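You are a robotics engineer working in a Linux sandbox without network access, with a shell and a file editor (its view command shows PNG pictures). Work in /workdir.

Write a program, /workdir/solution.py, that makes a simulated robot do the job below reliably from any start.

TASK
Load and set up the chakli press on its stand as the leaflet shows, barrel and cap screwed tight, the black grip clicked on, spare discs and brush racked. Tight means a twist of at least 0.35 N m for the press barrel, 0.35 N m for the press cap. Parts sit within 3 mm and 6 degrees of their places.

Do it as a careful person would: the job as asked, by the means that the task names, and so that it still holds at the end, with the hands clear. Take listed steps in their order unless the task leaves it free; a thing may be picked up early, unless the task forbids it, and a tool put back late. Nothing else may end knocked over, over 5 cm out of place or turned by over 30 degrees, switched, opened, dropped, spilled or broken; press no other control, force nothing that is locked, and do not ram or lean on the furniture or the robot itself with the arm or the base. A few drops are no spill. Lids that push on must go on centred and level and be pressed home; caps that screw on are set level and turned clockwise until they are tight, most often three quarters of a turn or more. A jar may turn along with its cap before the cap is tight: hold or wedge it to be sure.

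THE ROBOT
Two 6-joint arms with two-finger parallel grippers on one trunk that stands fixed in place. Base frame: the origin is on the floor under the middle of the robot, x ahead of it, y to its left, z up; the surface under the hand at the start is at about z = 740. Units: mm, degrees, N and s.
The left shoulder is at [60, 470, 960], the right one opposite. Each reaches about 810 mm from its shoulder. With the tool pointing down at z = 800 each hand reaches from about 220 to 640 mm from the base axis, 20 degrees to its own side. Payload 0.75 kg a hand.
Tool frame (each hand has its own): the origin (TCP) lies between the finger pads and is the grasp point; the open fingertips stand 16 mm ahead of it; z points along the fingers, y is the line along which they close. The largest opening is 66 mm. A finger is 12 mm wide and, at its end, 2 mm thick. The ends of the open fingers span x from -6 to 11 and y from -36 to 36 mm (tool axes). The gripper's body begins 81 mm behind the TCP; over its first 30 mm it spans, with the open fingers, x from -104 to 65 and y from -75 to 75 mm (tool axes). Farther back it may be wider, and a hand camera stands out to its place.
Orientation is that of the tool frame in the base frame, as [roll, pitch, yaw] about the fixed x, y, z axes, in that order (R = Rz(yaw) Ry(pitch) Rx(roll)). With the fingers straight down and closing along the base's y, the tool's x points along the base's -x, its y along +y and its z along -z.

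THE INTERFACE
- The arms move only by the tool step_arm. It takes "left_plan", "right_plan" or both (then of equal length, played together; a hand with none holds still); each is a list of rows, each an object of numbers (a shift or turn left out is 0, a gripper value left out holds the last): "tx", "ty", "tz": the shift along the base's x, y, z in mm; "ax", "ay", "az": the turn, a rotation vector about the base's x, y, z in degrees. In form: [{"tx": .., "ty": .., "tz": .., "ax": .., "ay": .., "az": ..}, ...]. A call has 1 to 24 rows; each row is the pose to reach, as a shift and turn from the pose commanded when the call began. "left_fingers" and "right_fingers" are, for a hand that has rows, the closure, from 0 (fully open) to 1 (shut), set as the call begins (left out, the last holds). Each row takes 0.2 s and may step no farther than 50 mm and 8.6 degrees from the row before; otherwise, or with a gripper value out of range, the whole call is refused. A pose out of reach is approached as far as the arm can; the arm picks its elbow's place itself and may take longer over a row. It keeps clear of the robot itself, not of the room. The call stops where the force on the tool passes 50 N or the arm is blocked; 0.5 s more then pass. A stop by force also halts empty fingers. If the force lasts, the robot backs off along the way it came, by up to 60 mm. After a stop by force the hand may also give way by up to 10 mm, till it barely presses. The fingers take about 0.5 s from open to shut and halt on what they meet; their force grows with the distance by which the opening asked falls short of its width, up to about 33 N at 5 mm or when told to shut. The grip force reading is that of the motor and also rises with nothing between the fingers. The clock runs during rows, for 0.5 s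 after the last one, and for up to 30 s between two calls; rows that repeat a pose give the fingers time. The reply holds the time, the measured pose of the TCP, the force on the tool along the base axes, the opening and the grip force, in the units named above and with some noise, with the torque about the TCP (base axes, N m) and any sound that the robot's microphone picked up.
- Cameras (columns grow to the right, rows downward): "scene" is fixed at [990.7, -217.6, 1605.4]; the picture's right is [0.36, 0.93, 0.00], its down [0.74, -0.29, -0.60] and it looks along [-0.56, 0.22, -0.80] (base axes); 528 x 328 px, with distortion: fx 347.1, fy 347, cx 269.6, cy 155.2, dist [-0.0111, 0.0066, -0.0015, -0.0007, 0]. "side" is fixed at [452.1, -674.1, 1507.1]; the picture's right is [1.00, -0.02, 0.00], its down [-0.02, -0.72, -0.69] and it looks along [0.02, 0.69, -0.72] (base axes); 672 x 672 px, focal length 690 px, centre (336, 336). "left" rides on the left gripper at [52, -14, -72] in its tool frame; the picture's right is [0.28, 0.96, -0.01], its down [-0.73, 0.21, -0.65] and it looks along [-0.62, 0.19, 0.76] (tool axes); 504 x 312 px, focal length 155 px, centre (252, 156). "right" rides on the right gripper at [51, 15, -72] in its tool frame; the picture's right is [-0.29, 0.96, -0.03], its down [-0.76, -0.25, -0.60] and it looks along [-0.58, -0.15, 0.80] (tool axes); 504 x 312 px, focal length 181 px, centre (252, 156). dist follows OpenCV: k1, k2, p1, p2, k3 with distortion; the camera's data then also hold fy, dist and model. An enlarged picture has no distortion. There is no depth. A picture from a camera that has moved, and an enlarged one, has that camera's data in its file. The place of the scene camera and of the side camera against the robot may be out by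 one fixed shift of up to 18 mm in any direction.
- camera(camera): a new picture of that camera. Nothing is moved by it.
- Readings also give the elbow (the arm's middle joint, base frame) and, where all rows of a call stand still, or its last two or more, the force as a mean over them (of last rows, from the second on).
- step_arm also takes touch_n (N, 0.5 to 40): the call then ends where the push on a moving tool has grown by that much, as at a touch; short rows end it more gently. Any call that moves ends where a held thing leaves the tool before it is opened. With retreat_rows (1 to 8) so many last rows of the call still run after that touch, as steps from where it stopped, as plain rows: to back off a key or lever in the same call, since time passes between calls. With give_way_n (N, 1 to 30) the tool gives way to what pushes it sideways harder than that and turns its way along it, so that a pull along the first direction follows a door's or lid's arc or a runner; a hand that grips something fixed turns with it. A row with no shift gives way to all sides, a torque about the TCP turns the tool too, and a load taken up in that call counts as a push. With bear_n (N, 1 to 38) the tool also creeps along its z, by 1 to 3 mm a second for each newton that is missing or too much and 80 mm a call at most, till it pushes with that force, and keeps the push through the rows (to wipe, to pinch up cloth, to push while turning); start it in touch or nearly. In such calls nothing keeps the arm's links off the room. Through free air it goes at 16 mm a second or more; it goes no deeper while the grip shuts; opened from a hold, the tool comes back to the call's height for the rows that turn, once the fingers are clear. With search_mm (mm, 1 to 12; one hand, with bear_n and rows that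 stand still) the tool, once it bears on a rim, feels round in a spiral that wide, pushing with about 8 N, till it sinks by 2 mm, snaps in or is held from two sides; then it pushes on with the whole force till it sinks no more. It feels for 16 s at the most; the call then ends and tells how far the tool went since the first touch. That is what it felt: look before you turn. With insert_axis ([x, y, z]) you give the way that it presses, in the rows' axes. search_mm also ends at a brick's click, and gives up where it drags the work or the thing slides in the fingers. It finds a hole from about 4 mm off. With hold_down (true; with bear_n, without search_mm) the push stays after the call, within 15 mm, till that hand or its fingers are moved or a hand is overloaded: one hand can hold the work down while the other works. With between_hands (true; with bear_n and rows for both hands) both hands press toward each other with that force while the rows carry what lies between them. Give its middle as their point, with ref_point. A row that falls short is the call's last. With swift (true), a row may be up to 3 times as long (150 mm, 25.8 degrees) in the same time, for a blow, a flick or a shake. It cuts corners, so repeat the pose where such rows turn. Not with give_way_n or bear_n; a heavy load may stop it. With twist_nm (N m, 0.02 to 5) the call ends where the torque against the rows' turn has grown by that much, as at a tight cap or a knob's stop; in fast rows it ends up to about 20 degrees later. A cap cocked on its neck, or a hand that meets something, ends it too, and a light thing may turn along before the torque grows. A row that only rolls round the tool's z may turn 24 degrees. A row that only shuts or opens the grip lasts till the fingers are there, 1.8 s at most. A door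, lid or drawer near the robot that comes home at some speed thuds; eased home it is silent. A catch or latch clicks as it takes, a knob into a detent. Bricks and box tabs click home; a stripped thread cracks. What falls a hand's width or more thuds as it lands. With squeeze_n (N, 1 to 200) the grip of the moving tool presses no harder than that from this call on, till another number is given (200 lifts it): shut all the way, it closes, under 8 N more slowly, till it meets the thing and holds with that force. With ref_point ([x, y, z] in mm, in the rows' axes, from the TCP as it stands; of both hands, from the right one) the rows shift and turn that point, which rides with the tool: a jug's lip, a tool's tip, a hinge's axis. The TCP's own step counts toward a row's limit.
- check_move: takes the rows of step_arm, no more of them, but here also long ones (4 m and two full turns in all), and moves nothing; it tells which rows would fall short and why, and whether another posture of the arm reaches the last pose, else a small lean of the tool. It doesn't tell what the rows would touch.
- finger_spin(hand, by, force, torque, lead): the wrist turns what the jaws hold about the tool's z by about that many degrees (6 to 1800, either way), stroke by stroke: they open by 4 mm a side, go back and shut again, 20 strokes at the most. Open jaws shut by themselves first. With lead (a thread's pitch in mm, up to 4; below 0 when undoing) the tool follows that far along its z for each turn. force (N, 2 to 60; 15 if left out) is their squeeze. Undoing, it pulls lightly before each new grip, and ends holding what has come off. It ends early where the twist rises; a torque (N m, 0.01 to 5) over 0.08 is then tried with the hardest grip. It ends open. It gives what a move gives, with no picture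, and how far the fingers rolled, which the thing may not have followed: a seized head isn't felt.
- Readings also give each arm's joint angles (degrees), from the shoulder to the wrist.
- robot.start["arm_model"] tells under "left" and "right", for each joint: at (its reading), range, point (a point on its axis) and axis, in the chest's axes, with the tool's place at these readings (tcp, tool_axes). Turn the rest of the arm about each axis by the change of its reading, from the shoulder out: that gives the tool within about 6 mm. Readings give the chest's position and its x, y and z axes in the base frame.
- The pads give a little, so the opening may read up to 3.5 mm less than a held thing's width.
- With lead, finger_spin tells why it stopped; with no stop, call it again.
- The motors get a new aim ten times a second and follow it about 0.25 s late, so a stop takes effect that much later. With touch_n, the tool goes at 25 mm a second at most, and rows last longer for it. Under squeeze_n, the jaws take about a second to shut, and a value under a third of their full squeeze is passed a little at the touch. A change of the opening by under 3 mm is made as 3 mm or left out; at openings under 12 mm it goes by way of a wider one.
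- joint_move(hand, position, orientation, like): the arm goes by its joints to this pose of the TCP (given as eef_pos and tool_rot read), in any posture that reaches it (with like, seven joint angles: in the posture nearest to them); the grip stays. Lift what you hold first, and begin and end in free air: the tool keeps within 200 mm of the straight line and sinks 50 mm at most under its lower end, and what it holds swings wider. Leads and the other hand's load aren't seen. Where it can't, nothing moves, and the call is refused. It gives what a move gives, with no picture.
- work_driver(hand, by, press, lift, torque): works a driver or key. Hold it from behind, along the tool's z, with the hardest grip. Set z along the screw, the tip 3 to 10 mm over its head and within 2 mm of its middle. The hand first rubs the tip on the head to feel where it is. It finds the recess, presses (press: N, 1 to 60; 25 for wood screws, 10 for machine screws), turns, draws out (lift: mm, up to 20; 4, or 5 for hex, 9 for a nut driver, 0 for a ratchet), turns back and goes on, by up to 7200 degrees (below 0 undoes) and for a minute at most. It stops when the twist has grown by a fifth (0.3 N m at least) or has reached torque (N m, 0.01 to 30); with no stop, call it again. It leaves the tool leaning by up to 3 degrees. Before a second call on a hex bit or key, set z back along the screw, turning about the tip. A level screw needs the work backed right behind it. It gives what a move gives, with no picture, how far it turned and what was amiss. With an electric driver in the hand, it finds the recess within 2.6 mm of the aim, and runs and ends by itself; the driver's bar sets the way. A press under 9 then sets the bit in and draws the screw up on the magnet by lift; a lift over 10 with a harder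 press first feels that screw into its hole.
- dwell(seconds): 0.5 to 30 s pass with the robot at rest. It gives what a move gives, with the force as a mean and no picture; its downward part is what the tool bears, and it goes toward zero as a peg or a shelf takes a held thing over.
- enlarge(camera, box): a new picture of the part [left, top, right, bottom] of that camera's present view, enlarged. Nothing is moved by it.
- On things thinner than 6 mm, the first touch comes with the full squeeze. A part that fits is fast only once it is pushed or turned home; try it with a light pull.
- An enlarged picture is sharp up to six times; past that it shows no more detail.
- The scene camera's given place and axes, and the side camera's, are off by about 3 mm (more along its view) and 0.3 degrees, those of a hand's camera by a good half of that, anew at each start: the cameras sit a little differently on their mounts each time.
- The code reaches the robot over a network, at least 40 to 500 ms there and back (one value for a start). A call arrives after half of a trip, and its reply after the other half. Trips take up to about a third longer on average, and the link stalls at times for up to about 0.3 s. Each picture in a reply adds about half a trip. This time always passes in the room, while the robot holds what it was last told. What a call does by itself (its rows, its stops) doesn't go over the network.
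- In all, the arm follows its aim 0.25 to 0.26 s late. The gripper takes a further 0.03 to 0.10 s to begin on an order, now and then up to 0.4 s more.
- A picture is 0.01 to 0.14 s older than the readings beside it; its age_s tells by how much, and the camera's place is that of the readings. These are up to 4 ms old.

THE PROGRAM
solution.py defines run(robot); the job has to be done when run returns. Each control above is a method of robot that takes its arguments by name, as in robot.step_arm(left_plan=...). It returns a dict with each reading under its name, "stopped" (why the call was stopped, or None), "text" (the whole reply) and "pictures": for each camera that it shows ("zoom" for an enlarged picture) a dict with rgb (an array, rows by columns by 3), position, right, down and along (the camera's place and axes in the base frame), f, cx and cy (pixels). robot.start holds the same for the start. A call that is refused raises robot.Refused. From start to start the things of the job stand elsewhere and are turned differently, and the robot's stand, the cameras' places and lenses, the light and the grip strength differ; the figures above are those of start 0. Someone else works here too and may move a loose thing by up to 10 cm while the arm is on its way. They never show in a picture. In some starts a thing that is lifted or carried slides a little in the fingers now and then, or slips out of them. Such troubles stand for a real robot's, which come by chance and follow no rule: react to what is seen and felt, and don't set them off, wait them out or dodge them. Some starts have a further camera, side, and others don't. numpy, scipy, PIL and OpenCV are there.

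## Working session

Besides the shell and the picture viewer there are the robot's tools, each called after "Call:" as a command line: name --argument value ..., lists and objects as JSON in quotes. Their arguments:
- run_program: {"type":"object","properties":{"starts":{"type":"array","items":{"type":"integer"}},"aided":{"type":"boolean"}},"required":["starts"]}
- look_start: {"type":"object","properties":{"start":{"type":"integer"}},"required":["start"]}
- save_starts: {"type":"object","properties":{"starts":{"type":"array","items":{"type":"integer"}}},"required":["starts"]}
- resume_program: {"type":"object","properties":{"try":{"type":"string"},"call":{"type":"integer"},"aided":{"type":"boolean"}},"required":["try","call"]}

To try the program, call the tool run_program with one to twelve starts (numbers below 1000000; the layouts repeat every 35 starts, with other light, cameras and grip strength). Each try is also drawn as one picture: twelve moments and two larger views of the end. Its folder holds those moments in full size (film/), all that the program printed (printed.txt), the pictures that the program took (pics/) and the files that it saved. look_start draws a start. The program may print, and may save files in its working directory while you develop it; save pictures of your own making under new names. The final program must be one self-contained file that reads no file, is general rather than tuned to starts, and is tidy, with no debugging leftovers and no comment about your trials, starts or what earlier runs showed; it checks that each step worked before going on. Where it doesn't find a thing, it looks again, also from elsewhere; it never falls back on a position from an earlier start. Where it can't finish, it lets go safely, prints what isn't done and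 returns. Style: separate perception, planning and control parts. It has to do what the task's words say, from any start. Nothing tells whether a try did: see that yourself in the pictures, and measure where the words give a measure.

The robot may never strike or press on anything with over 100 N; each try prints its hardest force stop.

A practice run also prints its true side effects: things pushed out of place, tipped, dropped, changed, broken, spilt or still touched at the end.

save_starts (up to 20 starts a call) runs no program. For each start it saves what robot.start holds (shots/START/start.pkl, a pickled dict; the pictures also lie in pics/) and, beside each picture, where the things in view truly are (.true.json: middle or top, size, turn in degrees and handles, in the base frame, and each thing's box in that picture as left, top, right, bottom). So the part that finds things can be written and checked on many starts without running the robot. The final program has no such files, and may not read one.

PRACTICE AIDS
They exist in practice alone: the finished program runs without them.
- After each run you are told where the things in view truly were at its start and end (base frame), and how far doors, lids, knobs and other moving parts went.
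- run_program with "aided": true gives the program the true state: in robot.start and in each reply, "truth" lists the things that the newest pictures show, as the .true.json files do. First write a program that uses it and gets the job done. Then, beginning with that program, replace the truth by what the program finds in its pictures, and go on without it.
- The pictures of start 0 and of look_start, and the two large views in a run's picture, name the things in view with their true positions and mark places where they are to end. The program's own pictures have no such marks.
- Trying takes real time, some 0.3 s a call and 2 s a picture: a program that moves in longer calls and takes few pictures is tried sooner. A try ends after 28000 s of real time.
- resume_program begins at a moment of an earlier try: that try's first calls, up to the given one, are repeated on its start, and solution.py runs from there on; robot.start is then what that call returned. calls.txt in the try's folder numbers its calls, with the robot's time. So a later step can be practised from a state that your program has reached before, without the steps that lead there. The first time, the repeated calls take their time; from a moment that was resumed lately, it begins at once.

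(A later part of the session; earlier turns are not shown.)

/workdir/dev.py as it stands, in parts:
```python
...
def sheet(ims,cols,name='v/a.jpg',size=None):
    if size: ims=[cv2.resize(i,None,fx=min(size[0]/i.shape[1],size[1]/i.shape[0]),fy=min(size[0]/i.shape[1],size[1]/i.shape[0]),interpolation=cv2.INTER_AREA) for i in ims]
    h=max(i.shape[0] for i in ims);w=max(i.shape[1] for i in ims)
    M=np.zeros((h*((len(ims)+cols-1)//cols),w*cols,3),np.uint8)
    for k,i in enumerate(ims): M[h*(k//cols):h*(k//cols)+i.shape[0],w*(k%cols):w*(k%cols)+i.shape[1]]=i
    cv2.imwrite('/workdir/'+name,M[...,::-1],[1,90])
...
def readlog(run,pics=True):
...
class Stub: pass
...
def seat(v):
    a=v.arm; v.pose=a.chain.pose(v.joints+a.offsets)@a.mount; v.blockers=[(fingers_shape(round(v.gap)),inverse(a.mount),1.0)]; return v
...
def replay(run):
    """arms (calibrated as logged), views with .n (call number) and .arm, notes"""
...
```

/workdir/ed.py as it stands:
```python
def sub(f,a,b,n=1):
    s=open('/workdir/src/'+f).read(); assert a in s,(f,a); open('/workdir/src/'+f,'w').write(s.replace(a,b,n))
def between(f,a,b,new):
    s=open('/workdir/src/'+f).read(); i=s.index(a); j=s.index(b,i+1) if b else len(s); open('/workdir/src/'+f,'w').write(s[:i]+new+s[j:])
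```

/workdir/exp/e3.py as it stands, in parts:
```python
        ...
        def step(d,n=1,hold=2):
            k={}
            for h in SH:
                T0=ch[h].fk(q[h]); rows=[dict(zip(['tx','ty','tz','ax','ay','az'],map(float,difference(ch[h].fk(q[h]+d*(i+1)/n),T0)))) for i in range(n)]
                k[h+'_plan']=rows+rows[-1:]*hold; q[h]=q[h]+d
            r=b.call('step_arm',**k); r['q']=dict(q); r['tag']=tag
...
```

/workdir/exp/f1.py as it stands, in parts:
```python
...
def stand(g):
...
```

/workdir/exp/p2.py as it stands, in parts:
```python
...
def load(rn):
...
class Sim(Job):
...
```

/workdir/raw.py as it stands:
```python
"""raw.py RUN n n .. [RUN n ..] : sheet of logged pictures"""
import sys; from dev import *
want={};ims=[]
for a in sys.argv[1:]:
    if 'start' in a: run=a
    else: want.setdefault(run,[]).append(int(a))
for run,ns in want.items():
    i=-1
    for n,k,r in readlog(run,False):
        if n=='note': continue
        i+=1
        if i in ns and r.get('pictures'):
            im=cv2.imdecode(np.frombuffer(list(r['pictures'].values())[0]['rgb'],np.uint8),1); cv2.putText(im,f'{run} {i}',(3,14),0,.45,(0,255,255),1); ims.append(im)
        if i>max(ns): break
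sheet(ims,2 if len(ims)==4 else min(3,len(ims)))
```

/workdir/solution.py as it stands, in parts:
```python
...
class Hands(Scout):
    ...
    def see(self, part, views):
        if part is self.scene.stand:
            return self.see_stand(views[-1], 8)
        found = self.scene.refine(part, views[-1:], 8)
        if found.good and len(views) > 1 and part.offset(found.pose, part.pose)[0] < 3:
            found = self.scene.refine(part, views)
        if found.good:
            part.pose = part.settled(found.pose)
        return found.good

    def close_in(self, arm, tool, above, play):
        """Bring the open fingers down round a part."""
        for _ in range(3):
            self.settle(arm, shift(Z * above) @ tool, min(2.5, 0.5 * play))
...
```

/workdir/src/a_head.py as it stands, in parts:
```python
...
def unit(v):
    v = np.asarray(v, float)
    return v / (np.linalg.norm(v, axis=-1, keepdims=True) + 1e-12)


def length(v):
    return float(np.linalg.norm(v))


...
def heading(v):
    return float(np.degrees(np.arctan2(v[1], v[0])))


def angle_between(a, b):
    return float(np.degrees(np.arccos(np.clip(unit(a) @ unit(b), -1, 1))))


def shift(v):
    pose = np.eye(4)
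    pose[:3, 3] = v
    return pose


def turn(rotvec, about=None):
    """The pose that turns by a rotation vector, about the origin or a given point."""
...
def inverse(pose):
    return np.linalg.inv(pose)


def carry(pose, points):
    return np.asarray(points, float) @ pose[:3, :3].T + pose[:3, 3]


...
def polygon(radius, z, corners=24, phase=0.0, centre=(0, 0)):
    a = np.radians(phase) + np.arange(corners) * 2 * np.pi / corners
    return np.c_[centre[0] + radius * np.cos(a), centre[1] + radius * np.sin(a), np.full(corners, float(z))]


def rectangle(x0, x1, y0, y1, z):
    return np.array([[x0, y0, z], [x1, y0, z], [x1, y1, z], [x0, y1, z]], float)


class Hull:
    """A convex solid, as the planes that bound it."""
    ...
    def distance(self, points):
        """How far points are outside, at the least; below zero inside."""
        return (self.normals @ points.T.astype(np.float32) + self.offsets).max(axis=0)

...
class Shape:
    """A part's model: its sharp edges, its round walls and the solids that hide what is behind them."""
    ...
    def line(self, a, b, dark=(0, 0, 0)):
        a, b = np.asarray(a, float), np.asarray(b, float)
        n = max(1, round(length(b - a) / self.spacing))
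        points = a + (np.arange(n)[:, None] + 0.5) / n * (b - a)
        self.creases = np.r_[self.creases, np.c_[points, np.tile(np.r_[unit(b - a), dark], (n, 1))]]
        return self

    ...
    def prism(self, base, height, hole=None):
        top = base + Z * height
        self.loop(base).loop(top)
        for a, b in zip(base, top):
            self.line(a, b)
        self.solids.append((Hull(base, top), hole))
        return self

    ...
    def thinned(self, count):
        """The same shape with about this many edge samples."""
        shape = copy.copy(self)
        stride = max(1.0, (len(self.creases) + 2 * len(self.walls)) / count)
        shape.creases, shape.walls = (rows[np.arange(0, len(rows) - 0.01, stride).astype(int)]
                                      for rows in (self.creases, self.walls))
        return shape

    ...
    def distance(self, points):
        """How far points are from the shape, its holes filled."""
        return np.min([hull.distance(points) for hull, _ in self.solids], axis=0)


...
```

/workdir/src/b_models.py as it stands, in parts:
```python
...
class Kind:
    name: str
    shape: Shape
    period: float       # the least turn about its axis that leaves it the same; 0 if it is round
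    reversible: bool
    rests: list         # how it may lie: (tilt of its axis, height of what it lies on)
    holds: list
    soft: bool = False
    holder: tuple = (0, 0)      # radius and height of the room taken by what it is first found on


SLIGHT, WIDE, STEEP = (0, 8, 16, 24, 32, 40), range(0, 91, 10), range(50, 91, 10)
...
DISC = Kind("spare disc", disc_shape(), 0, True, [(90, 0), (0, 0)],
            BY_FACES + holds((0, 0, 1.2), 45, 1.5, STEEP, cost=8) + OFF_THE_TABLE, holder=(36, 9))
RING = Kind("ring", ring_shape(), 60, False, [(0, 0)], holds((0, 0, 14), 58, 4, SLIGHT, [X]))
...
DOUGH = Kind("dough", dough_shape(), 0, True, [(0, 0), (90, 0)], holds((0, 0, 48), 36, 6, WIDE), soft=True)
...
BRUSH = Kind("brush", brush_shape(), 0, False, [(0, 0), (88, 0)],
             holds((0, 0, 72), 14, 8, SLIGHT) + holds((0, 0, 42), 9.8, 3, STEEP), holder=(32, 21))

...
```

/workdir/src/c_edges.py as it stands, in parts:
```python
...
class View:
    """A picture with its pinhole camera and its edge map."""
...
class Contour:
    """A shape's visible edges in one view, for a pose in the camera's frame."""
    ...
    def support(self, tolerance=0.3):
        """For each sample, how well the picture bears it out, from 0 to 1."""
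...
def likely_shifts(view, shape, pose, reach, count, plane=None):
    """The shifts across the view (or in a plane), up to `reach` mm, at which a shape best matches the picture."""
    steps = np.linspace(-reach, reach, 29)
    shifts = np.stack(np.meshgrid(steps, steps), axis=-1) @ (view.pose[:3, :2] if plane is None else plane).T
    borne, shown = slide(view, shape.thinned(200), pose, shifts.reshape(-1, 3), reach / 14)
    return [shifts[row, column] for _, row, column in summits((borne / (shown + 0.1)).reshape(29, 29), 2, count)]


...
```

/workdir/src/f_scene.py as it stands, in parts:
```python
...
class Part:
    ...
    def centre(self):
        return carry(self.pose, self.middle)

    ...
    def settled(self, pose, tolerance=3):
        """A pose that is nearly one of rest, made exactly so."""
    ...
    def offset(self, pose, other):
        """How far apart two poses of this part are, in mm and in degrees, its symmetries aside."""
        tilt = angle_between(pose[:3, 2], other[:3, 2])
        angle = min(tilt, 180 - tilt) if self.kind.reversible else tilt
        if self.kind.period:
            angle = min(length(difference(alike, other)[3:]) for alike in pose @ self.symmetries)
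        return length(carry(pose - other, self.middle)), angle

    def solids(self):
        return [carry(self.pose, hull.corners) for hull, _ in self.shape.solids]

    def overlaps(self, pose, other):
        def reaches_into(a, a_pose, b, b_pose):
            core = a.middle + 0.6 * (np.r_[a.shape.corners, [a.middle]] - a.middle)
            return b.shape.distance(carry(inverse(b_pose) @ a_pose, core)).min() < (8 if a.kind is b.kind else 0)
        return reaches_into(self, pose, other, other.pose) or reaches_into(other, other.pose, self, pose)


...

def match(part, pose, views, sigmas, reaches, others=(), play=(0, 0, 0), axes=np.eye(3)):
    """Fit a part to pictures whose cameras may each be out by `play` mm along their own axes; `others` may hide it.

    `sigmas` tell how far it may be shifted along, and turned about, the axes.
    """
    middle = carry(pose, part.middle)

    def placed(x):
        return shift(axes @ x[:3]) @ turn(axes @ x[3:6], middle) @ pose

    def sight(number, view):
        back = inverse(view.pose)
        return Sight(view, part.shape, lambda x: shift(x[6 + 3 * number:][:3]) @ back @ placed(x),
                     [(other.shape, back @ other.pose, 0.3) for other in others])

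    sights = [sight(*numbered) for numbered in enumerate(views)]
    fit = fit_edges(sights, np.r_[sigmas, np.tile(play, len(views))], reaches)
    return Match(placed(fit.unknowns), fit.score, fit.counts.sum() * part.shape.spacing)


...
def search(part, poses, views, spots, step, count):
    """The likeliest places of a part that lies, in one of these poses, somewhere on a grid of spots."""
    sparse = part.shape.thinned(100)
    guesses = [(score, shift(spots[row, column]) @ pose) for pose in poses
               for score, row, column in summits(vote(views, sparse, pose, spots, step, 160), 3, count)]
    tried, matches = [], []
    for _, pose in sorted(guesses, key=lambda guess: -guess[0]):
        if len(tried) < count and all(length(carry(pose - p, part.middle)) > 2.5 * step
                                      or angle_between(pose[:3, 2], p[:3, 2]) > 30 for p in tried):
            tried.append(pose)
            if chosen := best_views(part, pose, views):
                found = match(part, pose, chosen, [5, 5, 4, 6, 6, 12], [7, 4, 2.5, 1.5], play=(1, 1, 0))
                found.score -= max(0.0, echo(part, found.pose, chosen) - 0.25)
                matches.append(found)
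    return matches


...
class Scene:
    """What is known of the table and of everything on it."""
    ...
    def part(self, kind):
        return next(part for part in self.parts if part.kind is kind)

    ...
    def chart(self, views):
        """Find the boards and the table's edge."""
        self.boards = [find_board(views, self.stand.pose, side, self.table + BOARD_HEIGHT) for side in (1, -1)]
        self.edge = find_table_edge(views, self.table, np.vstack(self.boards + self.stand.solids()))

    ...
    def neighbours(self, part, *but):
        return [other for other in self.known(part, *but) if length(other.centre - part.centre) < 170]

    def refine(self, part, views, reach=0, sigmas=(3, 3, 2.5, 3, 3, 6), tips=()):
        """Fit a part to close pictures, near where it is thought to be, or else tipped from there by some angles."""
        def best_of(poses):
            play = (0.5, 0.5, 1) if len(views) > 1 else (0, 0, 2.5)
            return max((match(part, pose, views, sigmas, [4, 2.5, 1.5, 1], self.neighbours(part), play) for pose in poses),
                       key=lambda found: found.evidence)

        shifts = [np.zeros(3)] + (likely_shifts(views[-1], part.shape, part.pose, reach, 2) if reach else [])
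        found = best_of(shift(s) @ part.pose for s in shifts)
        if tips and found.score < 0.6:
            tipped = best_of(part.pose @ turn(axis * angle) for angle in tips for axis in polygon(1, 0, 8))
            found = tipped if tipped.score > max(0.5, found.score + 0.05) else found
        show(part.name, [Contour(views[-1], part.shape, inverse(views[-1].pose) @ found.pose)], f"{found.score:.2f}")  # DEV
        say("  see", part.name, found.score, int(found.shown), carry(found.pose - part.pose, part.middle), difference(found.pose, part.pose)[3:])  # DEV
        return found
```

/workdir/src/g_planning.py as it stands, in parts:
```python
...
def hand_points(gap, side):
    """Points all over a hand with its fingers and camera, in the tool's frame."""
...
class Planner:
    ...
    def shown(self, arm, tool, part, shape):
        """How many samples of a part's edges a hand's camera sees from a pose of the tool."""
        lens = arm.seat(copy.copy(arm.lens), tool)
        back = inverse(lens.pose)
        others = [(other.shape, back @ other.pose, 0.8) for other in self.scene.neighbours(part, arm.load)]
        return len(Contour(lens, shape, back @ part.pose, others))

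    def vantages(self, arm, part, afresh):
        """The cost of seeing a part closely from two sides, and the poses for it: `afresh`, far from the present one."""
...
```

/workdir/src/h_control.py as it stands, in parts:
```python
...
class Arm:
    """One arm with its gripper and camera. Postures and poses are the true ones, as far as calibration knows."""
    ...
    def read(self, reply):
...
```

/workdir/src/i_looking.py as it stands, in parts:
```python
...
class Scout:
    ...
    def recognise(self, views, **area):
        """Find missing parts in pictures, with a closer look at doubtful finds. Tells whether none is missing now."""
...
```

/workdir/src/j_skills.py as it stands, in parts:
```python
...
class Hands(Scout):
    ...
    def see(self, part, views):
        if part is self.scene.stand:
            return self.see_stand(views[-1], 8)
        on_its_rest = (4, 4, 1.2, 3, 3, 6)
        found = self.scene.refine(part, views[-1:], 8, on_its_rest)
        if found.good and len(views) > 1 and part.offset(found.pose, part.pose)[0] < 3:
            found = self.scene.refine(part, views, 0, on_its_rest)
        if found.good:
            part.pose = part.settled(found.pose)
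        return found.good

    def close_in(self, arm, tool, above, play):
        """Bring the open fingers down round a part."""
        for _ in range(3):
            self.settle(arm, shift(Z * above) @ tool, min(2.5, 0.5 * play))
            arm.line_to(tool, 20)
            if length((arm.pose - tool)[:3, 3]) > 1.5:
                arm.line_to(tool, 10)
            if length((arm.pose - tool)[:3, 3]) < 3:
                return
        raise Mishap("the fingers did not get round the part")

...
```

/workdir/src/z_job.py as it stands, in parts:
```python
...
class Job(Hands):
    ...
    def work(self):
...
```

View /workdir/v/a.jpg

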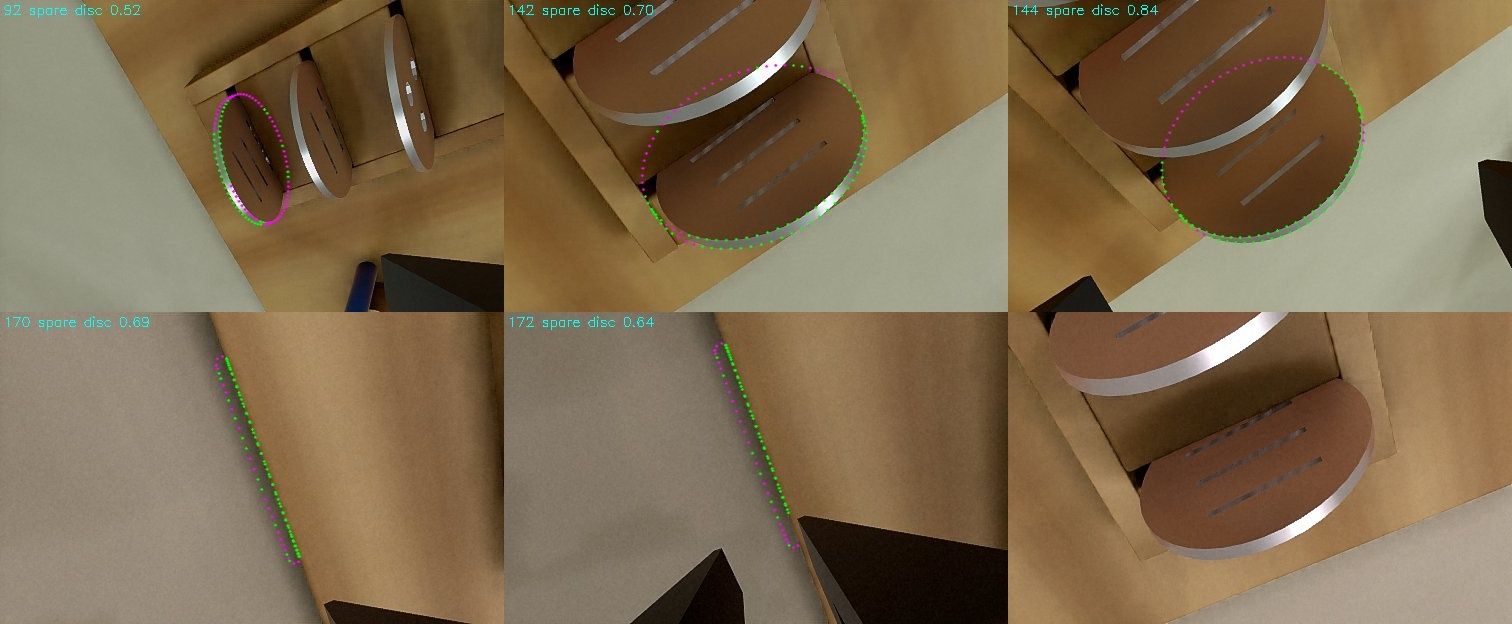

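```bash
cd /workdir && cat > /tmp/a.py <<'E'
import sys,re; sys.path.insert(0,'/workdir')
from dev import *
ims=[]
for run,ns in (('030_start0',(90,92,94,96,98,100)),):
    A,V,N=replay(run); _,stand,scale,_=N['cal'][0]; V={v.n:v for v in V}
    P=N['scene'][0][3][:6]; table=stand[2,3]-26*scale
    for t in N['start']['truth']:
        if any(w in t['name'] for w in('rack','block','holder')): print(t['name'],t['centre'],t['size'],t['yaw'],scale,table)
    C=np.array(sorted([carry(p,Z*1.2) for p in P],key=lambda c:c[0])); print(C)
    F=shift([*C[:5].mean(0)[:2],table+12])@turn(Z*heading(C[4]-C[0]))@shift(X*15)
    best=[]
    for h in range(10,32):
        row=[]
        for y in np.arange(22,42,1.):
            sh=Shape(3).line([-85,y,h],[85,y,h]).line([-85,-y,h],[85,-y,h]); sh.solids.append((Hull(rectangle(0,1,0,1,0),rectangle(0,1,0,1,1)),None))
            s=np.concatenate([Contour(V[n],sh,inverse(V[n].pose)@F).support(.5) for n in V if 84<n<110]).mean(); row.append(int(s*100))
        print(h,*['%2d'%r for r in row])
    ims=[V[n].rgb for n in ns]
sheet(ims,3)
E
python /tmp/a.py
```

```text
[[ 484.99 -369.74  775.46]
 [ 515.06 -369.03  775.51]
 [ 545.74 -368.51  775.62]
 [ 575.78 -367.73  775.62]
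 [ 605.85 -367.19  776.18]
 [ 632.63 -368.05  779.81]]
10 15 17 38 25  4  7 20  9  6 43 29 17 19 18 12 10  6  4  3  2
11  9 12 35 29  3 11 20  6  7 44 25 15 18 19 14 10  5  4  4  2
12  5 10 35 34  3 17 16  5 10 39 24 14 18 20 14  9  5  4  4  2
13  4  8 34 39  4 23 11  6 13 33 27 12 19 19 14  9  5  5  4  3
14  4  8 31 40  8 23  7  9 13 28 30 12 20 19 14  8  5  5  4  3
15  5  8 28 38 16 20  7 12 10 26 32 12 21 17 15  7  6  5  5  4
16  6  8 24 36 22 16  9 12  8 25 30 13 21 15 15  7  6  5  5  4
17  8  8 22 37 27 15 11  9  9 24 26 16 19 14 15  8  7  6  6  4
18  9  9 23 35 33 15 11  6 10 23 21 20 17 13 16  9  8  6  5  3
19  9 12 26 28 38 17  8  5 11 21 16 26 13 14 16  9  8  7  5  3
20  8 16 28 21 42 18  6  5 12 19 12 31 11 15 15 10  8  7  5  4
21  7 22 26 16 42 18  5  5 15 18 10 33 10 16 13 12  8  6  4  4
22  7 26 23 17 41 19  5  5 17 16  8 33 10 17 12 13  8  6  5  4
23  9 26 23 20 35 23  5  5 20 13  8 29 12 16 12 14  8  6  5  4
24 12 24 25 22 27 26  6  6 22 11  8 24 15 15 11 15  8  7  5  4
25 11 23 29 21 20 25  9  7 23  8  8 19 21 13 12 15  9  7  4  5
26  8 24 32 19 13 24 13  8 23  6 10 14 26 12 12 14 10  7  4  5
27  8 26 31 17  9 23 19  8 22  5 11 11 29 11 13 14 10  6  6  6
28 10 28 28 16  5 21 24  9 21  5 11  9 30 10 13 13 10  6  6  6
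29 14 25 26 15  5 19 27 11 20  5 11  9 28 11 14 12 11  7  6  7
30 18 21 25 14  4 16 27 14 18  5 11  9 23 13 13 10 11  8  7  7
31 17 19 26 13  5 12 24 20 16  6 12  9 18 17 12  9 13  9  8  6
```

View /workdir/v/a.jpg

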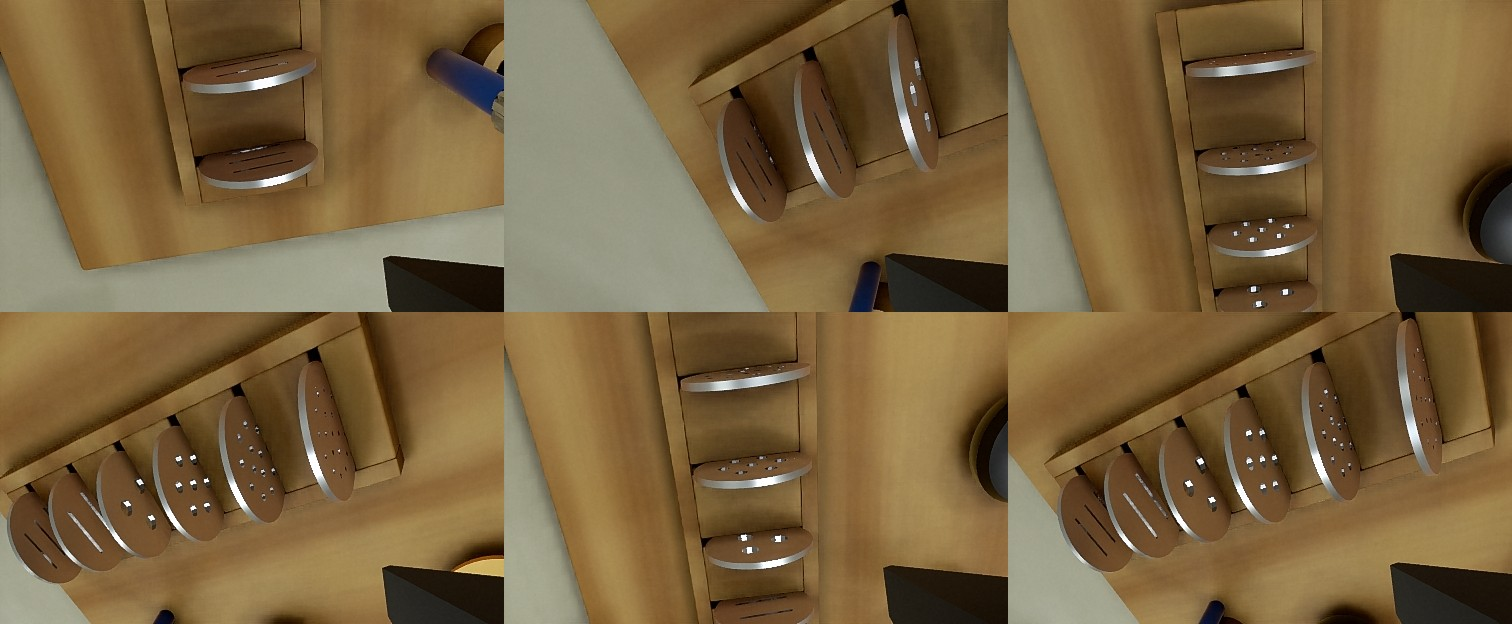

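```bash
cd /workdir && cat > /tmp/a.py <<'E'
import sys,re; sys.path.insert(0,'/workdir')
from dev import *
run='030_start0'
A,V,N=replay(run); _,stand,scale,_=N['cal'][0]
sc=Scene(stand,scale); _,sc.boards,sc.edge,P=N['scene'][0]
for p,q in zip(sc.parts,P): p.pose=q
b=sc.part(BRUSH); print(b.centre)
i=-1
for n,k,r in readlog(run,False):
    if n=='note': continue
    i+=1
    if i in(145,147,153,154):
        a=A['right']; a.read(r); H=hand_points(round(a.gap),a.side); pts=carry(a.pose,H)
        d=b.shape.distance(carry(inverse(b.pose),pts)); print(i,d.min(),H[d.argmin()],'brush top in tool',carry(inverse(a.pose)@b.pose,Z*85*scale),[(t['centre'],t['tilt']) for t in r['truth'] if 'brush' in t['name']])
E
python /tmp/a.py; python - <<'E'
import sys; sys.path.insert(0,'/workdir'); sys.argv=['x']
exec(open('/workdir/exp/p2.py').read().split("if __name__")[0])
j=Sim('030_start23'); m=j.mount
def mount(step):
    m(step); p=step.part; t=time.time(); c,P,a=min([(*j.planner.vantages(a,p,False),a) for a in j.arms],key=lambda o:o[0])
    print(p.name,round(c),[j.planner.shown(a,T,p,p.shape.thinned(100)) for T in P],[round(angle_between(T[:3,2],-Z)) for T in P],round(time.time()-t,2))
j.mount=mount; j.work()
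E
```

```text
[ 617.99 -291.88  795.26]
145 30.511919 [  6.6  51.6 -24. ] brush top in tool [  5.95  87.93 -13.69] [([615.0, -284.0, 795.0], 0)]
147 32.576637 [  6.8  56.  -34. ] brush top in tool [  5.63  92.66 -18.88] [([616.0, -284.0, 795.0], 0)]
153 32.283577 [  6.8  56.  -34. ] brush top in tool [  6.19  92.29 -18.72] [([616.0, -284.0, 795.0], 0)]
154 42.654232 [  3.9  49.4 -44. ] brush top in tool [  4.48  93.58 -20.68] [([616.0, -284.0, 795.0], 0)]
spare disc 16 [58, 46] [14, 14] 0.07
spare disc 16 [58, 46] [14, 14] 0.08
spare disc 16 [46, 58] [14, 14] 0.09
spare disc 16 [46, 58] [14, 14] 0.1
spare disc 16 [46, 58] [14, 14] 0.1
spare disc 16 [46, 58] [14, 14] 0.1
ring 16 [57, 57] [14, 14] 0.11
star disc 16 [44, 46] [14, 14] 0.12
barrel 16 [45, 46] [14, 14] 0.11
dough 63 [0, 0] [14, 14] 0.11
plunger 16 [48, 47] [14, 14] 0.09
wing grip 16 [52, 44] [14, 14] 0.11
cap 16 [62, 64] [14, 14] 0.1
black grip 17 [58, 56] [14, 14] 0.07
brush 16 [55, 53] [14, 14] 0.15
```

```bash
cd /workdir && sed -i 's/others = \[(other.shape, back @ other.pose, 0.8) for other in self.scene.neighbours(part, arm.load)\]/others = [(other.shape, back @ other.pose, 0.3) for other in self.scene.neighbours(part, arm.load)]/' src/g_planning.py && sed -i "s/print(i,d.min().*/print(i,'lowest over board',pts[:,2].min()-sc.table-12,pts[pts[:,2].argmin()],'y',a.pose[:3,1])/" /tmp/a.py && python /tmp/a.py; python - <<'E'
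import sys; sys.path.insert(0,'/workdir'); sys.argv=['x']
exec(open('/workdir/exp/p2.py').read().split("if __name__")[0])
for r in('030_start23','028_start19'):
  j=Sim(r); m=j.mount
  def mount(step):
    m(step); p=step.part
    for af in (False,True)*(p.kind is DOUGH):
      t=time.time(); c,P,a=min([(*j.planner.vantages(a,p,af),a) for a in j.arms],key=lambda o:o[0])
      print(p.name,round(c),[j.planner.shown(a,T,p,p.shape.thinned(100)) for T in P],[round(angle_between(T[:3,2],-Z)) for T in P],round(time.time()-t,2))
  j.mount=mount; j.work()
E
```

```text
[ 617.99 -291.88  795.26]
145 lowest over board 19.742136381770706 [ 632.41 -396.74  770.68] y [-0.02  0.94  0.34]
147 lowest over board 14.293264742479778 [ 636.16 -399.69  765.23] y [-0.03  0.94  0.34]
153 lowest over board 14.566703101025837 [ 635.33 -399.5   765.5 ] y [-0.02  0.94  0.34]
154 lowest over board 15.11014188063632 [ 634.47 -389.27  766.04] y [-0.02  0.94  0.35]
dough 21 [32, 32] [2, 2] 0.12
dough 15 [33, 33] [2, 2] 0.12
dough 21 [33, 33] [2, 2] 0.12
dough 15 [33, 32] [2, 2] 0.12
```

```bash
cd /workdir; cat > exp/seestat.py <<'E'
import sys,re,glob,numpy as np
np.set_printoptions(precision=1,suppress=True)
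R={}
for run in sorted(sum((glob.glob(f'/workdir/runs/{p}_*') for p in sys.argv[1:]),[])):
    k=9
    for l in open(run+'/log.txt'):
        if 'STEP' in l: k=0
        m=re.match(r'\[(\d+).*see (\D+) ([\d.]+) \d+ \[(.*)\] \[(.*)\]',l)
        if m:
            k+=1
            if k<3:
                d=np.array(m[4].split(),float); R.setdefault((m[2],k),[]).append((np.linalg.norm(d),float(m[3])))
                if (k==2 and np.linalg.norm(d)>2.5) or np.linalg.norm(d)>5 or float(m[3])<.5: print(run[14:],m[1],m[2],k,m[3],d)
for k,v in sorted(R.items()): v=np.array(v); print(k,len(v),np.percentile(v[:,0],[50,90,100]),np.percentile(v[:,1]*100,[0,10,50]))
E
python exp/seestat.py 028 030
```

```text
028_start0 307 spare disc 2 0.67 [ 2.5  0.2 -3.1]
028_start0 560 dough 1 0.1 [-4.3 -6.7 -5.7]
028_start0 640 dough 2 0.3 [ 0.1 -5.5 -2.6]
028_start14 360 barrel 1 0.7 [-4.1 -1.1  2.9]
028_start19 787 brush 2 0.56 [-1.1 -0.1 -3.5]
028_start20 257 spare disc 1 0.75 [-1.5 -4.2  2.6]
028_start20 259 spare disc 2 0.83 [ 0.2 -0.5 -3.9]
028_start20 357 spare disc 2 0.8 [-0.1 -0.2 -2.8]
028_start20 765 dough 1 0.43 [-6.3  3.2 -3.6]
028_start20 767 dough 2 0.4 [ 0.9 -4.3  2.4]
028_start21 282 spare disc 1 0.52 [-3.9  0.8 -5.1]
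028_start21 284 spare disc 2 0.77 [1.5 1.  3.5]
028_start21 324 spare disc 1 0.63 [-4.   1.9 -4.2]
028_start21 326 spare disc 2 0.74 [ 2.3 -1.1  4.8]
028_start3 276 spare disc 1 0.79 [-0.7 11.3  3. ]
028_start3 328 spare disc 1 0.81 [-0.8  5.1  2.1]
028_start3 330 spare disc 2 0.75 [ 0.3 -0.4 -3.4]
028_start3 437 barrel 1 0.11 [-3.9 -5.2  1.3]
028_start3 519 barrel 2 0.16 [ 5.8  1.9 12. ]
028_start4 224 spare disc 2 0.71 [-0.   0.7 -2.8]
028_start4 337 spare disc 1 0.63 [-0.4  6.   5. ]
028_start4 418 spare disc 1 0.62 [-0.1  5.   4.4]
028_start4 420 spare disc 2 0.57 [-3.2  3.5  2.2]
028_start4 424 spare disc 2 0.72 [ 1.  -4.5 -4.9]
028_start6 725 brush 1 0.44 [-1.9 -1.2  1.2]
028_start6 727 brush 2 0.41 [-0.2  0.7 -0.3]
028_start6 742 brush 1 0.42 [-0.5 -0.1  1.6]
028_start6 757 brush 1 0.43 [-0.5 -0.7  1.6]
028_start6 759 brush 2 0.42 [-0.3  0.5  0.8]
028_start6 774 brush 1 0.43 [-0.8 -0.1  1.4]
028_start6 776 brush 2 0.42 [ 0.  -0.3  1. ]
028_start7 263 spare disc 1 0.16 [-5.9  9.4  2.1]
030_start0 144 spare disc 2 0.84 [ 5.1  1.2 -5.1]
030_start0 156 spare disc 1 0.45 [ 0.9 -1.8 -0.5]
030_start0 158 spare disc 2 0.33 [0.3 0.2 0. ]
030_start13 420 barrel 1 0.76 [-3.9 -3.2  2.5]
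030_start20 607 cap 1 0.76 [ 6.2 -2.9  0.1]
030_start22 588 cap 1 0.03 [4.2 1.8 7. ]
030_start7 212 spare disc 1 0.8 [-5.  -0.9  0.8]
030_start7 236 spare disc 1 0.83 [-5.7 -0.9  1.1]
030_start7 258 spare disc 1 0.82 [-7.3 -2.   0.3]
030_start7 309 star disc 1 0.86 [-6.9  0.1 -0.7]
030_start7 336 barrel 1 0.72 [-0.6 -4.9  2.3]
030_start7 670 black grip 1 0.86 [-7.   0.   2.3]
030_start7 729 brush 1 0.59 [-7.  -1.9  0.5]
030_start8 172 spare disc 2 0.64 [-4.  -0.3 -5.1]
030_start8 174 spare disc 1 0.69 [5.5 1.8 5.2]
030_start8 176 spare disc 2 0.64 [-5.6 -0.8 -3.8]
030_start8 811 brush 2 0.48 [ 0.4 -0.3 -0.9]
('barrel', 1) 23 [3.1 5.4 6.6] [11.  66.2 71. ]
('barrel', 2) 23 [ 0.3  0.6 13.4] [16. 66. 70.]
('black grip', 1) 18 [2.  4.  7.3] [66.  82.4 86.5]
('black grip', 2) 18 [0.3 0.6 0.9] [64.  76.4 85. ]
('brush', 1) 18 [2.4 3.9 7.3] [42. 43. 60.]
('brush', 2) 18 [1.  1.7 3.7] [41. 42. 61.]
('cap', 1) 14 [1.5 6.2 8.4] [ 3.  72.6 76.5]
('cap', 2) 13 [0.3 0.5 0.5] [72.  76.2 78. ]
('dough', 1) 19 [0.9 3.  9.8] [10.  63.8 78. ]
('dough', 2) 19 [0.4 1.6 6.1] [30. 60. 79.]
('plunger', 1) 13 [0.7 1.1 1.2] [61.  63.4 70. ]
('plunger', 2) 13 [0.5 0.6 0.9] [59. 63. 71.]
('ring', 1) 22 [0.7 1.3 1.6] [69.  73.1 79. ]
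('ring', 2) 22 [0.4 0.5 0.5] [70.  74.1 80. ]
('spare disc', 1) 158 [ 1.1  3.4 11.7] [16. 69. 80.]
('spare disc', 2) 156 [0.5 1.5 7.3] [33. 72. 81.]
('star disc', 1) 21 [1.4 2.  6.9] [85. 86. 89.]
('star disc', 2) 21 [0.4 0.6 0.9] [82. 82. 87.]
('wing grip', 1) 14 [1.3 2.8 2.9] [62. 63. 65.]
('wing grip', 2) 14 [0.5 0.6 1.1] [58.  60.3 62.5]
```

```bash
cd /workdir && ./ovs 028_start6 725 727 028_start19 787 030_start8 811 030_start7 729 731
```

```text
(no output)
```

View /workdir/v/a.jpg

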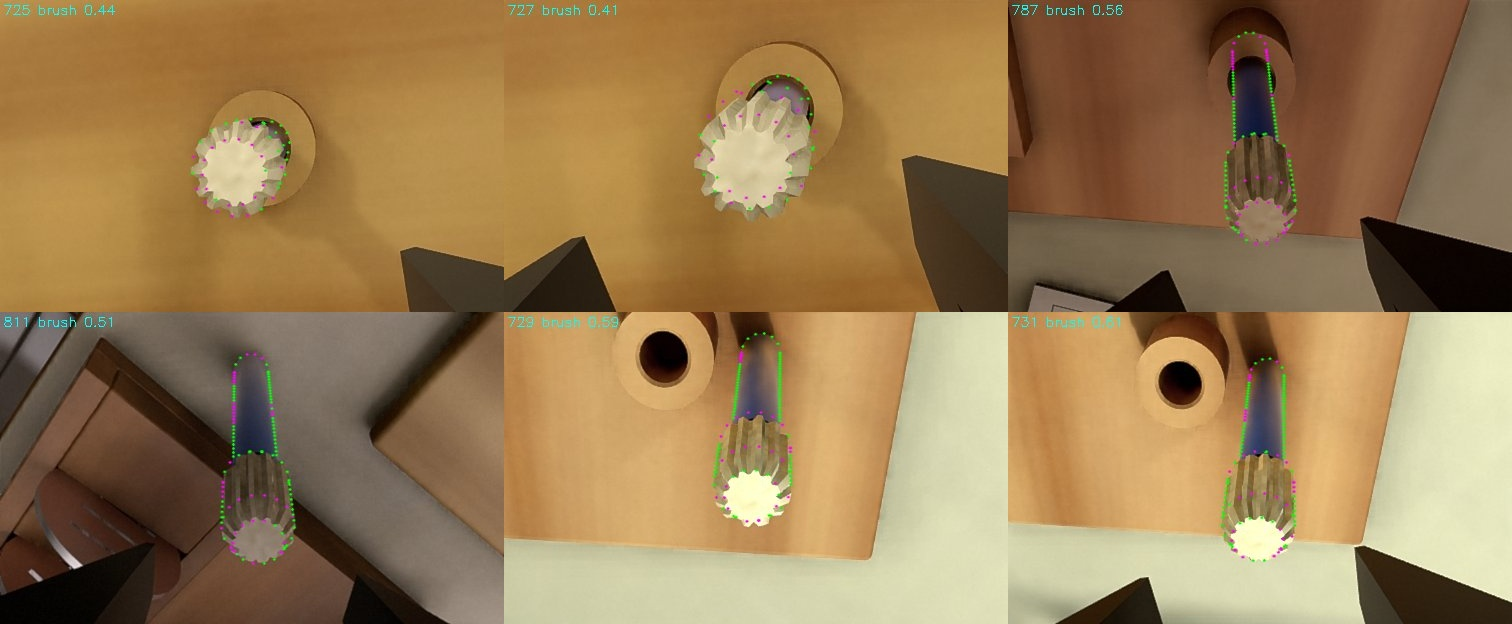

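```bash
cd /workdir && cat > e.py <<'E'
from ed import *
sub('b_models.py','holder=(36, 9)','holder=(34, 15)')
sub('b_models.py','''what it is first found on
''','''what it is first found on
    ragged: float = 0.0         # the share of its outline that is too rough to match in a close picture
''')
sub('b_models.py','holder=(32, 21))','holder=(32, 21), ragged=0.1)')
sub('f_scene.py','''    def overlaps(self''','''    def screens(self, pose):
        """The shape and pose of the holder that may hide its foot, if it stands as it does in one."""
        (radius, height), (tilt, raised) = self.kind.holder, self.kind.rests[0]
        if height <= raised or abs(angle_between(pose[:3, 2], Z) - tilt) > 20:
            return []
        foot = [*carry(pose, self.middle)[:2], carry(pose, self.shape.corners)[:, 2].min()]
        return [(Shape(50).prism(polygon(radius, -5, 8), height + 5), shift(foot))]

    def overlaps(self''')
sub('f_scene.py','reaches, others=(), play=(0, 0, 0)','reaches, blockers=(), play=(0, 0, 0)')
sub('f_scene.py','along their own axes; `others` may hide it.','along their own axes.')
sub('f_scene.py','turned about, the axes.\n','turned about, the axes; `blockers` may hide it.\n')
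sub('f_scene.py','[(other.shape, back @ other.pose, 0.3) for other in others])','[(shape, back @ place, 0.3) for shape, place in blockers])')
sub('f_scene.py','[7, 4, 2.5, 1.5], play=(1, 1, 0))','[7, 4, 2.5, 1.5], part.screens(pose), (1, 1, 0))')
between('f_scene.py','        def best_of(poses):','        if tips and','''        def best_of(poses):
            return max((match(part, pose, views, sigmas, [4, 2.5, 1.5, 1], others + part.screens(pose), play)
                        for pose in poses), key=lambda found: found.evidence)

        others = [(other.shape, other.pose) for other in self.neighbours(part)]
        play = (0.5, 0.5, 1) if len(views) > 1 else (0, 0, 1)
        shifts = [np.zeros(3)]
        if reach:
            ray = unit(part.centre - views[-1].pose[:3, 3])
            shifts += [5 * ray, -5 * ray, *likely_shifts(views[-1], part.shape, part.pose, reach, 2)]
        found = best_of(shift(s) @ part.pose for s in shifts)
''')
between('j_skills.py','        on_its_rest =','    def close_in(','''        found = self.scene.refine(part, views[-1:], 8)
        if found.good and len(views) > 1 and part.offset(found.pose, part.pose)[0] < 3:
            part.pose = found.pose
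            found = self.scene.refine(part, views)
        found.score += part.kind.ragged
        if found.good:
            part.pose = part.settled(found.pose)
        return found.good

''')
E
python e.py; python lint.py; cat exp/g4.py; cat exp/layouts
```

```text
import sys; sys.path.insert(0,'/workdir')
import dev
from dev import *
import tru
for run in sys.argv[1:]:
    s=int(run.split('start')[1])
    if run<'010': A,V,stand,scale=cal009(s); SV=[v for v in V if v.tag=='survey']
    else: A,V,N=replay(run); i,stand,scale,_=N['cal'][0]; SV=[v for v in V if i<v.n<=N['scene'][0][0]]
    t0=time.process_time(); sco={}
    dev.say=lambda *a: sco.setdefault(a[1][:5],[]).append(round(a[4],2)) if a[0]=='found' else 0
    sc=Scene(stand,scale); sc.chart(SV); t1=time.process_time(); sc.recognise(SV); sc.note_holders(); t2=time.process_time()
    T=tru.load(s%35); C=np.array([t['centre'] for t in T]); off=[t for t in T if t['name']=='press stand'][0]['centre']-sc.stand.centre
    bad=[(p.name,p.pose is not None and p.centre) for p in sc.parts if p.pose is None or np.linalg.norm(C-off-p.centre,axis=1).min()>10 or p.name.split()[0].replace('spare','steel') not in T[np.linalg.norm(C-p.centre,axis=1).argmin()]['name']]
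    print(run,f'{t2-t1:.0f}s',bad,sco['spare'],sco.get('brush'),flush=True)
    pickle.dump((stand,scale,sc.boards,sc.edge,[p.pose for p in sc.parts]),open(f'runs/{run}/scene.pkl','wb'))
runs/026_start12
runs/026_start33
runs/027_start1
runs/027_start10
runs/027_start13
runs/027_start15
runs/027_start17
runs/027_start2
runs/027_start22
runs/027_start25
runs/027_start32
runs/027_start8
runs/027_start9
runs/028_start0
runs/028_start11
runs/028_start14
runs/028_start18
runs/028_start19
runs/028_start20
runs/028_start21
runs/028_start3
runs/028_start4
runs/028_start5
runs/028_start6
runs/028_start7
```

```bash
cd /workdir && grep -n "screens" src/*.py | head; cat > exp/g4.py <<'E'
"""offline recognition on the first survey of logged aided runs"""
import sys; sys.path.insert(0,'/workdir')
import dev
from dev import *
NAMES={'spare disc':'steel','ring':'ring','star disc':'star','barrel':'barrel','dough':'dough','plunger':'plunger','wing grip':'wing','cap':'cap','black grip':'black','brush':'brush'}
def survey(run):
    V=[];cal=None;T=None
    for n,k,r in readlog(run,False):
        if n=='note':
            if k=='cal': cal=r
            if k=='survey': break
            continue
        if n=='start':
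            for p in r['pictures'].values(): p['rgb']=cv2.imdecode(np.frombuffer(p['rgb'],np.uint8),1)
            rb=Stub(); rb.start=r; A={h:Arm(rb,h) for h in('left','right')}; T=r.get('truth')
        if 'left_eef_pos' in r: last=r
        if n=='enlarge' and cal:
            p=r['pictures']['zoom']; p['rgb']=cv2.imdecode(np.frombuffer(p['rgb'],np.uint8),1)
            a=A[k['camera']]; a.read(last); v=View(p); v.arm=a; v.joints=a.measured; v.gap=a.gap; V.append(v)
    for h,a in A.items(): a.offsets,a.mount=cal[2][h]
    if T is None:
        import tru; T=tru.load(int(run.split('start')[1])%35)
    return [seat(v) for v in V],cal[0],cal[1],T
for run in sys.argv[1:]:
    SV,stand,scale,T=survey(run); sco={}
    dev.say=lambda *a: sco.setdefault(a[1][:5],[]).append(f'{a[4]*100:.0f}/{a[5]:.0f}') if a[0]=='found' else 0
    sc=Scene(stand,scale); sc.chart(SV); t1=time.process_time(); D=sc.recognise(SV); t2=time.process_time()
    off=[t for t in T if t['name']=='press stand'][0]['centre']-sc.stand.centre
    bad=[(p.name,p.pose is not None and p.centre) for p in sc.parts if p.pose is None or min([length(t['centre']-off-p.centre) for t in T if NAMES[p.name] in t['name']],default=0)>12]
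    print(run[5:],f'{t2-t1:.0f}s',bad,*sco['spare'],'br',*sco.get('brush',[]),'z',*[int(p.centre[2]-sc.table) for p in sc.parts[:6] if p.pose is not None],'doubt',len(D),flush=True)
E
cat exp/layouts | xargs -P2 -n4 python exp/g4.py
```

```text
src/f_scene.py:53:    def screens(self, pose):
src/f_scene.py:149:                found = match(part, pose, chosen, [5, 5, 4, 6, 6, 12], [7, 4, 2.5, 1.5], part.screens(pose), (1, 1, 0))
src/f_scene.py:281:            return max((match(part, pose, views, sigmas, [4, 2.5, 1.5, 1], others + part.screens(pose), play)
027_start13 14s [('spare disc', array([ 668.65, -180.23,  755.9 ]))] 71/6 71/5 70/5 70/5 64/4 67/4 br 65/5 z 32 35 31 32 32 22 doubt 10
026_start12 14s [] 80/8 77/7 75/7 81/7 77/6 66/4 br 76/8 z 31 30 31 30 30 31 doubt 8
027_start15 15s [] 73/7 68/6 68/6 62/5 64/5 56/3 br 74/9 z 35 37 34 36 37 39 doubt 6
026_start33 21s [] 81/8 76/8 75/8 75/7 70/7 68/6 br 64/5 z 34 35 34 35 35 35 doubt 9
027_start17 16s [('spare disc', array([ 407.87, -109.03,  792.1 ]))] 78/7 66/6 69/5 73/5 66/5 66/5 br 73/7 z 33 35 34 47 34 33 doubt 8
027_start1 15s [] 74/7 75/6 70/6 69/5 64/5 61/5 br 68/6 z 36 36 36 34 36 37 doubt 7
027_start2 22s [('spare disc', array([ 378.24, -400.44,  770.9 ]))] 74/7 71/6 67/5 68/5 66/5 51/2 br 64/5 z 32 32 31 32 32 22 doubt 11
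027_start10 20s [] 77/8 78/8 77/8 74/7 74/7 72/7 br 76/5 z 33 33 33 34 34 32 doubt 8
027_start9 14s [] 71/7 75/6 64/5 67/5 61/4 60/4 br 76/8 z 34 35 35 35 34 34 doubt 8
027_start22 23s [] 75/8 74/7 80/6 82/6 74/6 73/6 br 69/6 z 32 32 33 34 32 33 doubt 9
028_start0 15s [] 73/7 69/6 68/5 67/5 70/5 67/4 br 77/8 z 35 38 35 36 37 35 doubt 8
027_start25 15s [] 76/7 72/7 69/5 68/5 68/5 63/4 br 74/6 z 39 34 34 35 34 36 doubt 10
028_start11 16s [('spare disc', array([ 490.83, -147.8 ,  796.1 ]))] 75/7 68/5 69/5 66/5 66/5 66/4 br 72/7 z 33 31 35 33 36 47 doubt 10
027_start32 14s [] 75/6 77/6 71/6 68/5 73/4 61/4 br 72/7 z 36 35 37 37 37 36 doubt 11
028_start14 17s [] 75/7 80/7 71/6 75/6 73/6 68/5 br 73/6 z 33 34 33 33 33 32 doubt 9
027_start8 16s [] 79/7 79/7 68/6 69/6 71/6 66/5 br 70/7 z 37 35 36 36 37 36 doubt 8
028_start18 16s [] 80/8 79/8 75/7 72/7 69/6 66/5 br 76/8 z 36 37 37 37 37 38 doubt 10
028_start3 17s [] 67/5 70/5 73/5 68/5 68/5 64/5 br 72/8 z 34 34 35 35 34 34 doubt 7
028_start19 14s [] 78/7 76/6 75/6 80/6 69/5 69/3 br 64/4 z 33 34 34 35 34 37 doubt 9
028_start4 19s [('spare disc', array([581.13, 371.66, 768.48]))] 65/4 59/4 59/4 55/3 52/2 50/2 br 71/8 z 34 35 19 34 36 36 doubt 10
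028_start20 16s [] 76/7 72/7 74/6 73/6 67/6 70/5 br 63/4 z 33 33 32 33 34 32 doubt 9
028_start5 20s [('spare disc', array([ 424.55, -576.64,  773.98]))] 77/7 70/6 71/6 68/5 66/5 52/2 br 58/4 z 33 33 31 32 36 28 doubt 8
028_start21 15s [('spare disc', array([529.88,  96.48, 792.55])), ('spare disc', array([ 416.84, -568.85,  771.69]))] 70/5 66/5 60/3 58/3 61/3 59/3 br 71/5 z 32 30 34 33 45 24 doubt 9
028_start6 15s [] 74/7 74/7 75/6 67/6 67/6 68/3 br 74/7 z 35 34 35 35 34 36 doubt 7
028_start7 16s [] 78/6 75/6 74/6 73/6 73/6 71/6 br 71/7 z 30 32 32 32 33 33 doubt 8
```

```bash
cd /workdir && sed -i 's/\[7, 4, 2.5, 1.5\], part.screens(pose), (1, 1, 0))/[7, 4, 2.5, 1.5], play=(1, 1, 0))/' src/f_scene.py && cat exp/layouts | xargs -P2 -n4 python exp/g4.py | cut -c1-190
```

```text
026_start12 12s [] 71/8 67/6 72/6 65/6 69/6 64/5 br 79/9 z 30 31 30 31 30 30 doubt 7
027_start13 12s [('spare disc', array([ 669.02, -180.37,  755.84])), ('spare disc', array([ 649.41, -214.98,  756.76]))] 70/6 66/5 67/5 63/5 61/4 63/4 br 67/6 z 33 34 22 31 31 23 doubt 10
027_start15 13s [] 70/7 64/6 62/5 61/5 59/5 55/3 br 61/6 z 34 36 36 35 37 37 doubt 7
026_start33 19s [] 71/8 69/7 68/7 68/7 64/6 62/5 br 71/8 z 34 35 35 35 35 35 doubt 9
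027_start17 15s [('spare disc', array([ 407.94, -109.29,  793.34]))] 67/6 66/5 64/5 68/5 60/5 61/4 br 73/8 z 34 34 36 49 35 34 doubt 8
027_start1 20s [] 69/7 64/5 63/5 60/5 60/5 57/4 br 54/4 z 35 35 36 37 36 37 doubt 7
027_start2 20s [('spare disc', array([ 378.9 , -400.72,  771.57]))] 65/6 66/5 63/5 59/4 58/4 55/3 br 67/6 z 32 33 32 32 32 22 doubt 11
027_start10 20s [] 74/8 69/7 69/7 65/6 65/6 63/6 br 72/6 z 33 33 35 32 33 34 doubt 8
027_start22 23s [] 69/7 66/7 72/6 67/6 64/5 61/4 br 69/7 z 32 34 32 32 34 36 doubt 9
027_start9 16s [] 70/6 60/5 60/4 59/4 57/4 54/4 br 72/8 z 36 34 34 34 35 35 doubt 8
027_start25 15s [('spare disc', array([ 602.58, -194.08,  782.37]))] 68/7 71/6 63/5 65/5 61/4 60/4 br 74/8 z 34 34 34 47 35 36 doubt 10
028_start0 15s [] 67/7 61/5 63/5 68/5 65/5 61/4 br 77/10 z 36 38 34 36 33 38 doubt 7
027_start32 13s [] 69/6 65/5 65/5 72/4 62/4 57/3 br 72/8 z 35 37 36 37 37 37 doubt 11
028_start11 14s [('spare disc', array([ 492.45, -147.81,  794.56])), ('spare disc', array([ 492.81, -122.29,  796.63]))] 69/7 72/6 68/5 62/5 62/4 59/4 br 71/8 z 34 45 47 31 34 33 doubt 10
027_start8 15s [] 72/7 69/6 68/6 58/5 59/4 60/4 br 70/8 z 37 34 37 36 36 37 doubt 8
028_start14 15s [] 74/8 67/7 65/6 70/6 65/5 62/5 br 77/9 z 33 33 34 33 33 34 doubt 9
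028_start18 15s [] 66/7 67/7 67/7 61/5 59/5 57/3 br 75/9 z 33 33 37 38 37 37 doubt 10
028_start3 16s [] 73/6 62/5 60/5 62/5 62/4 61/4 br 69/8 z 35 34 34 35 35 35 doubt 7
028_start19 19s [] 73/6 70/6 67/6 67/6 62/5 69/4 br 50/2 z 34 34 34 33 34 36 doubt 9
028_start4 17s [('spare disc', array([535.52, 398.91, 771.03]))] 61/4 52/3 49/2 49/2 48/2 47/1 br 68/8 z 34 34 34 22 32 36 doubt 10
028_start20 16s [] 70/7 65/6 63/6 66/5 66/5 64/5 br 68/6 z 33 33 34 35 33 34 doubt 9
028_start5 18s [('spare disc', array([ 425.71, -580.34,  771.84]))] 72/7 58/4 58/4 56/4 54/3 51/2 br 63/6 z 33 37 32 34 35 26 doubt 8
028_start21 15s [('spare disc', array([545.61, 169.43, 793.12])), ('spare disc', array([540.49, 145.22, 793.07])), ('spare disc', array([535.23, 120.55, 792.82]))] 67/6 63/5 62/4 71/4 70/4 7
028_start6 15s [] 68/7 64/6 63/5 66/5 59/4 68/4 br 62/5 z 35 35 35 35 35 36 doubt 7
028_start7 14s [] 73/7 66/5 66/5 66/5 60/4 61/4 br 66/7 z 31 31 32 32 33 30 doubt 8
```

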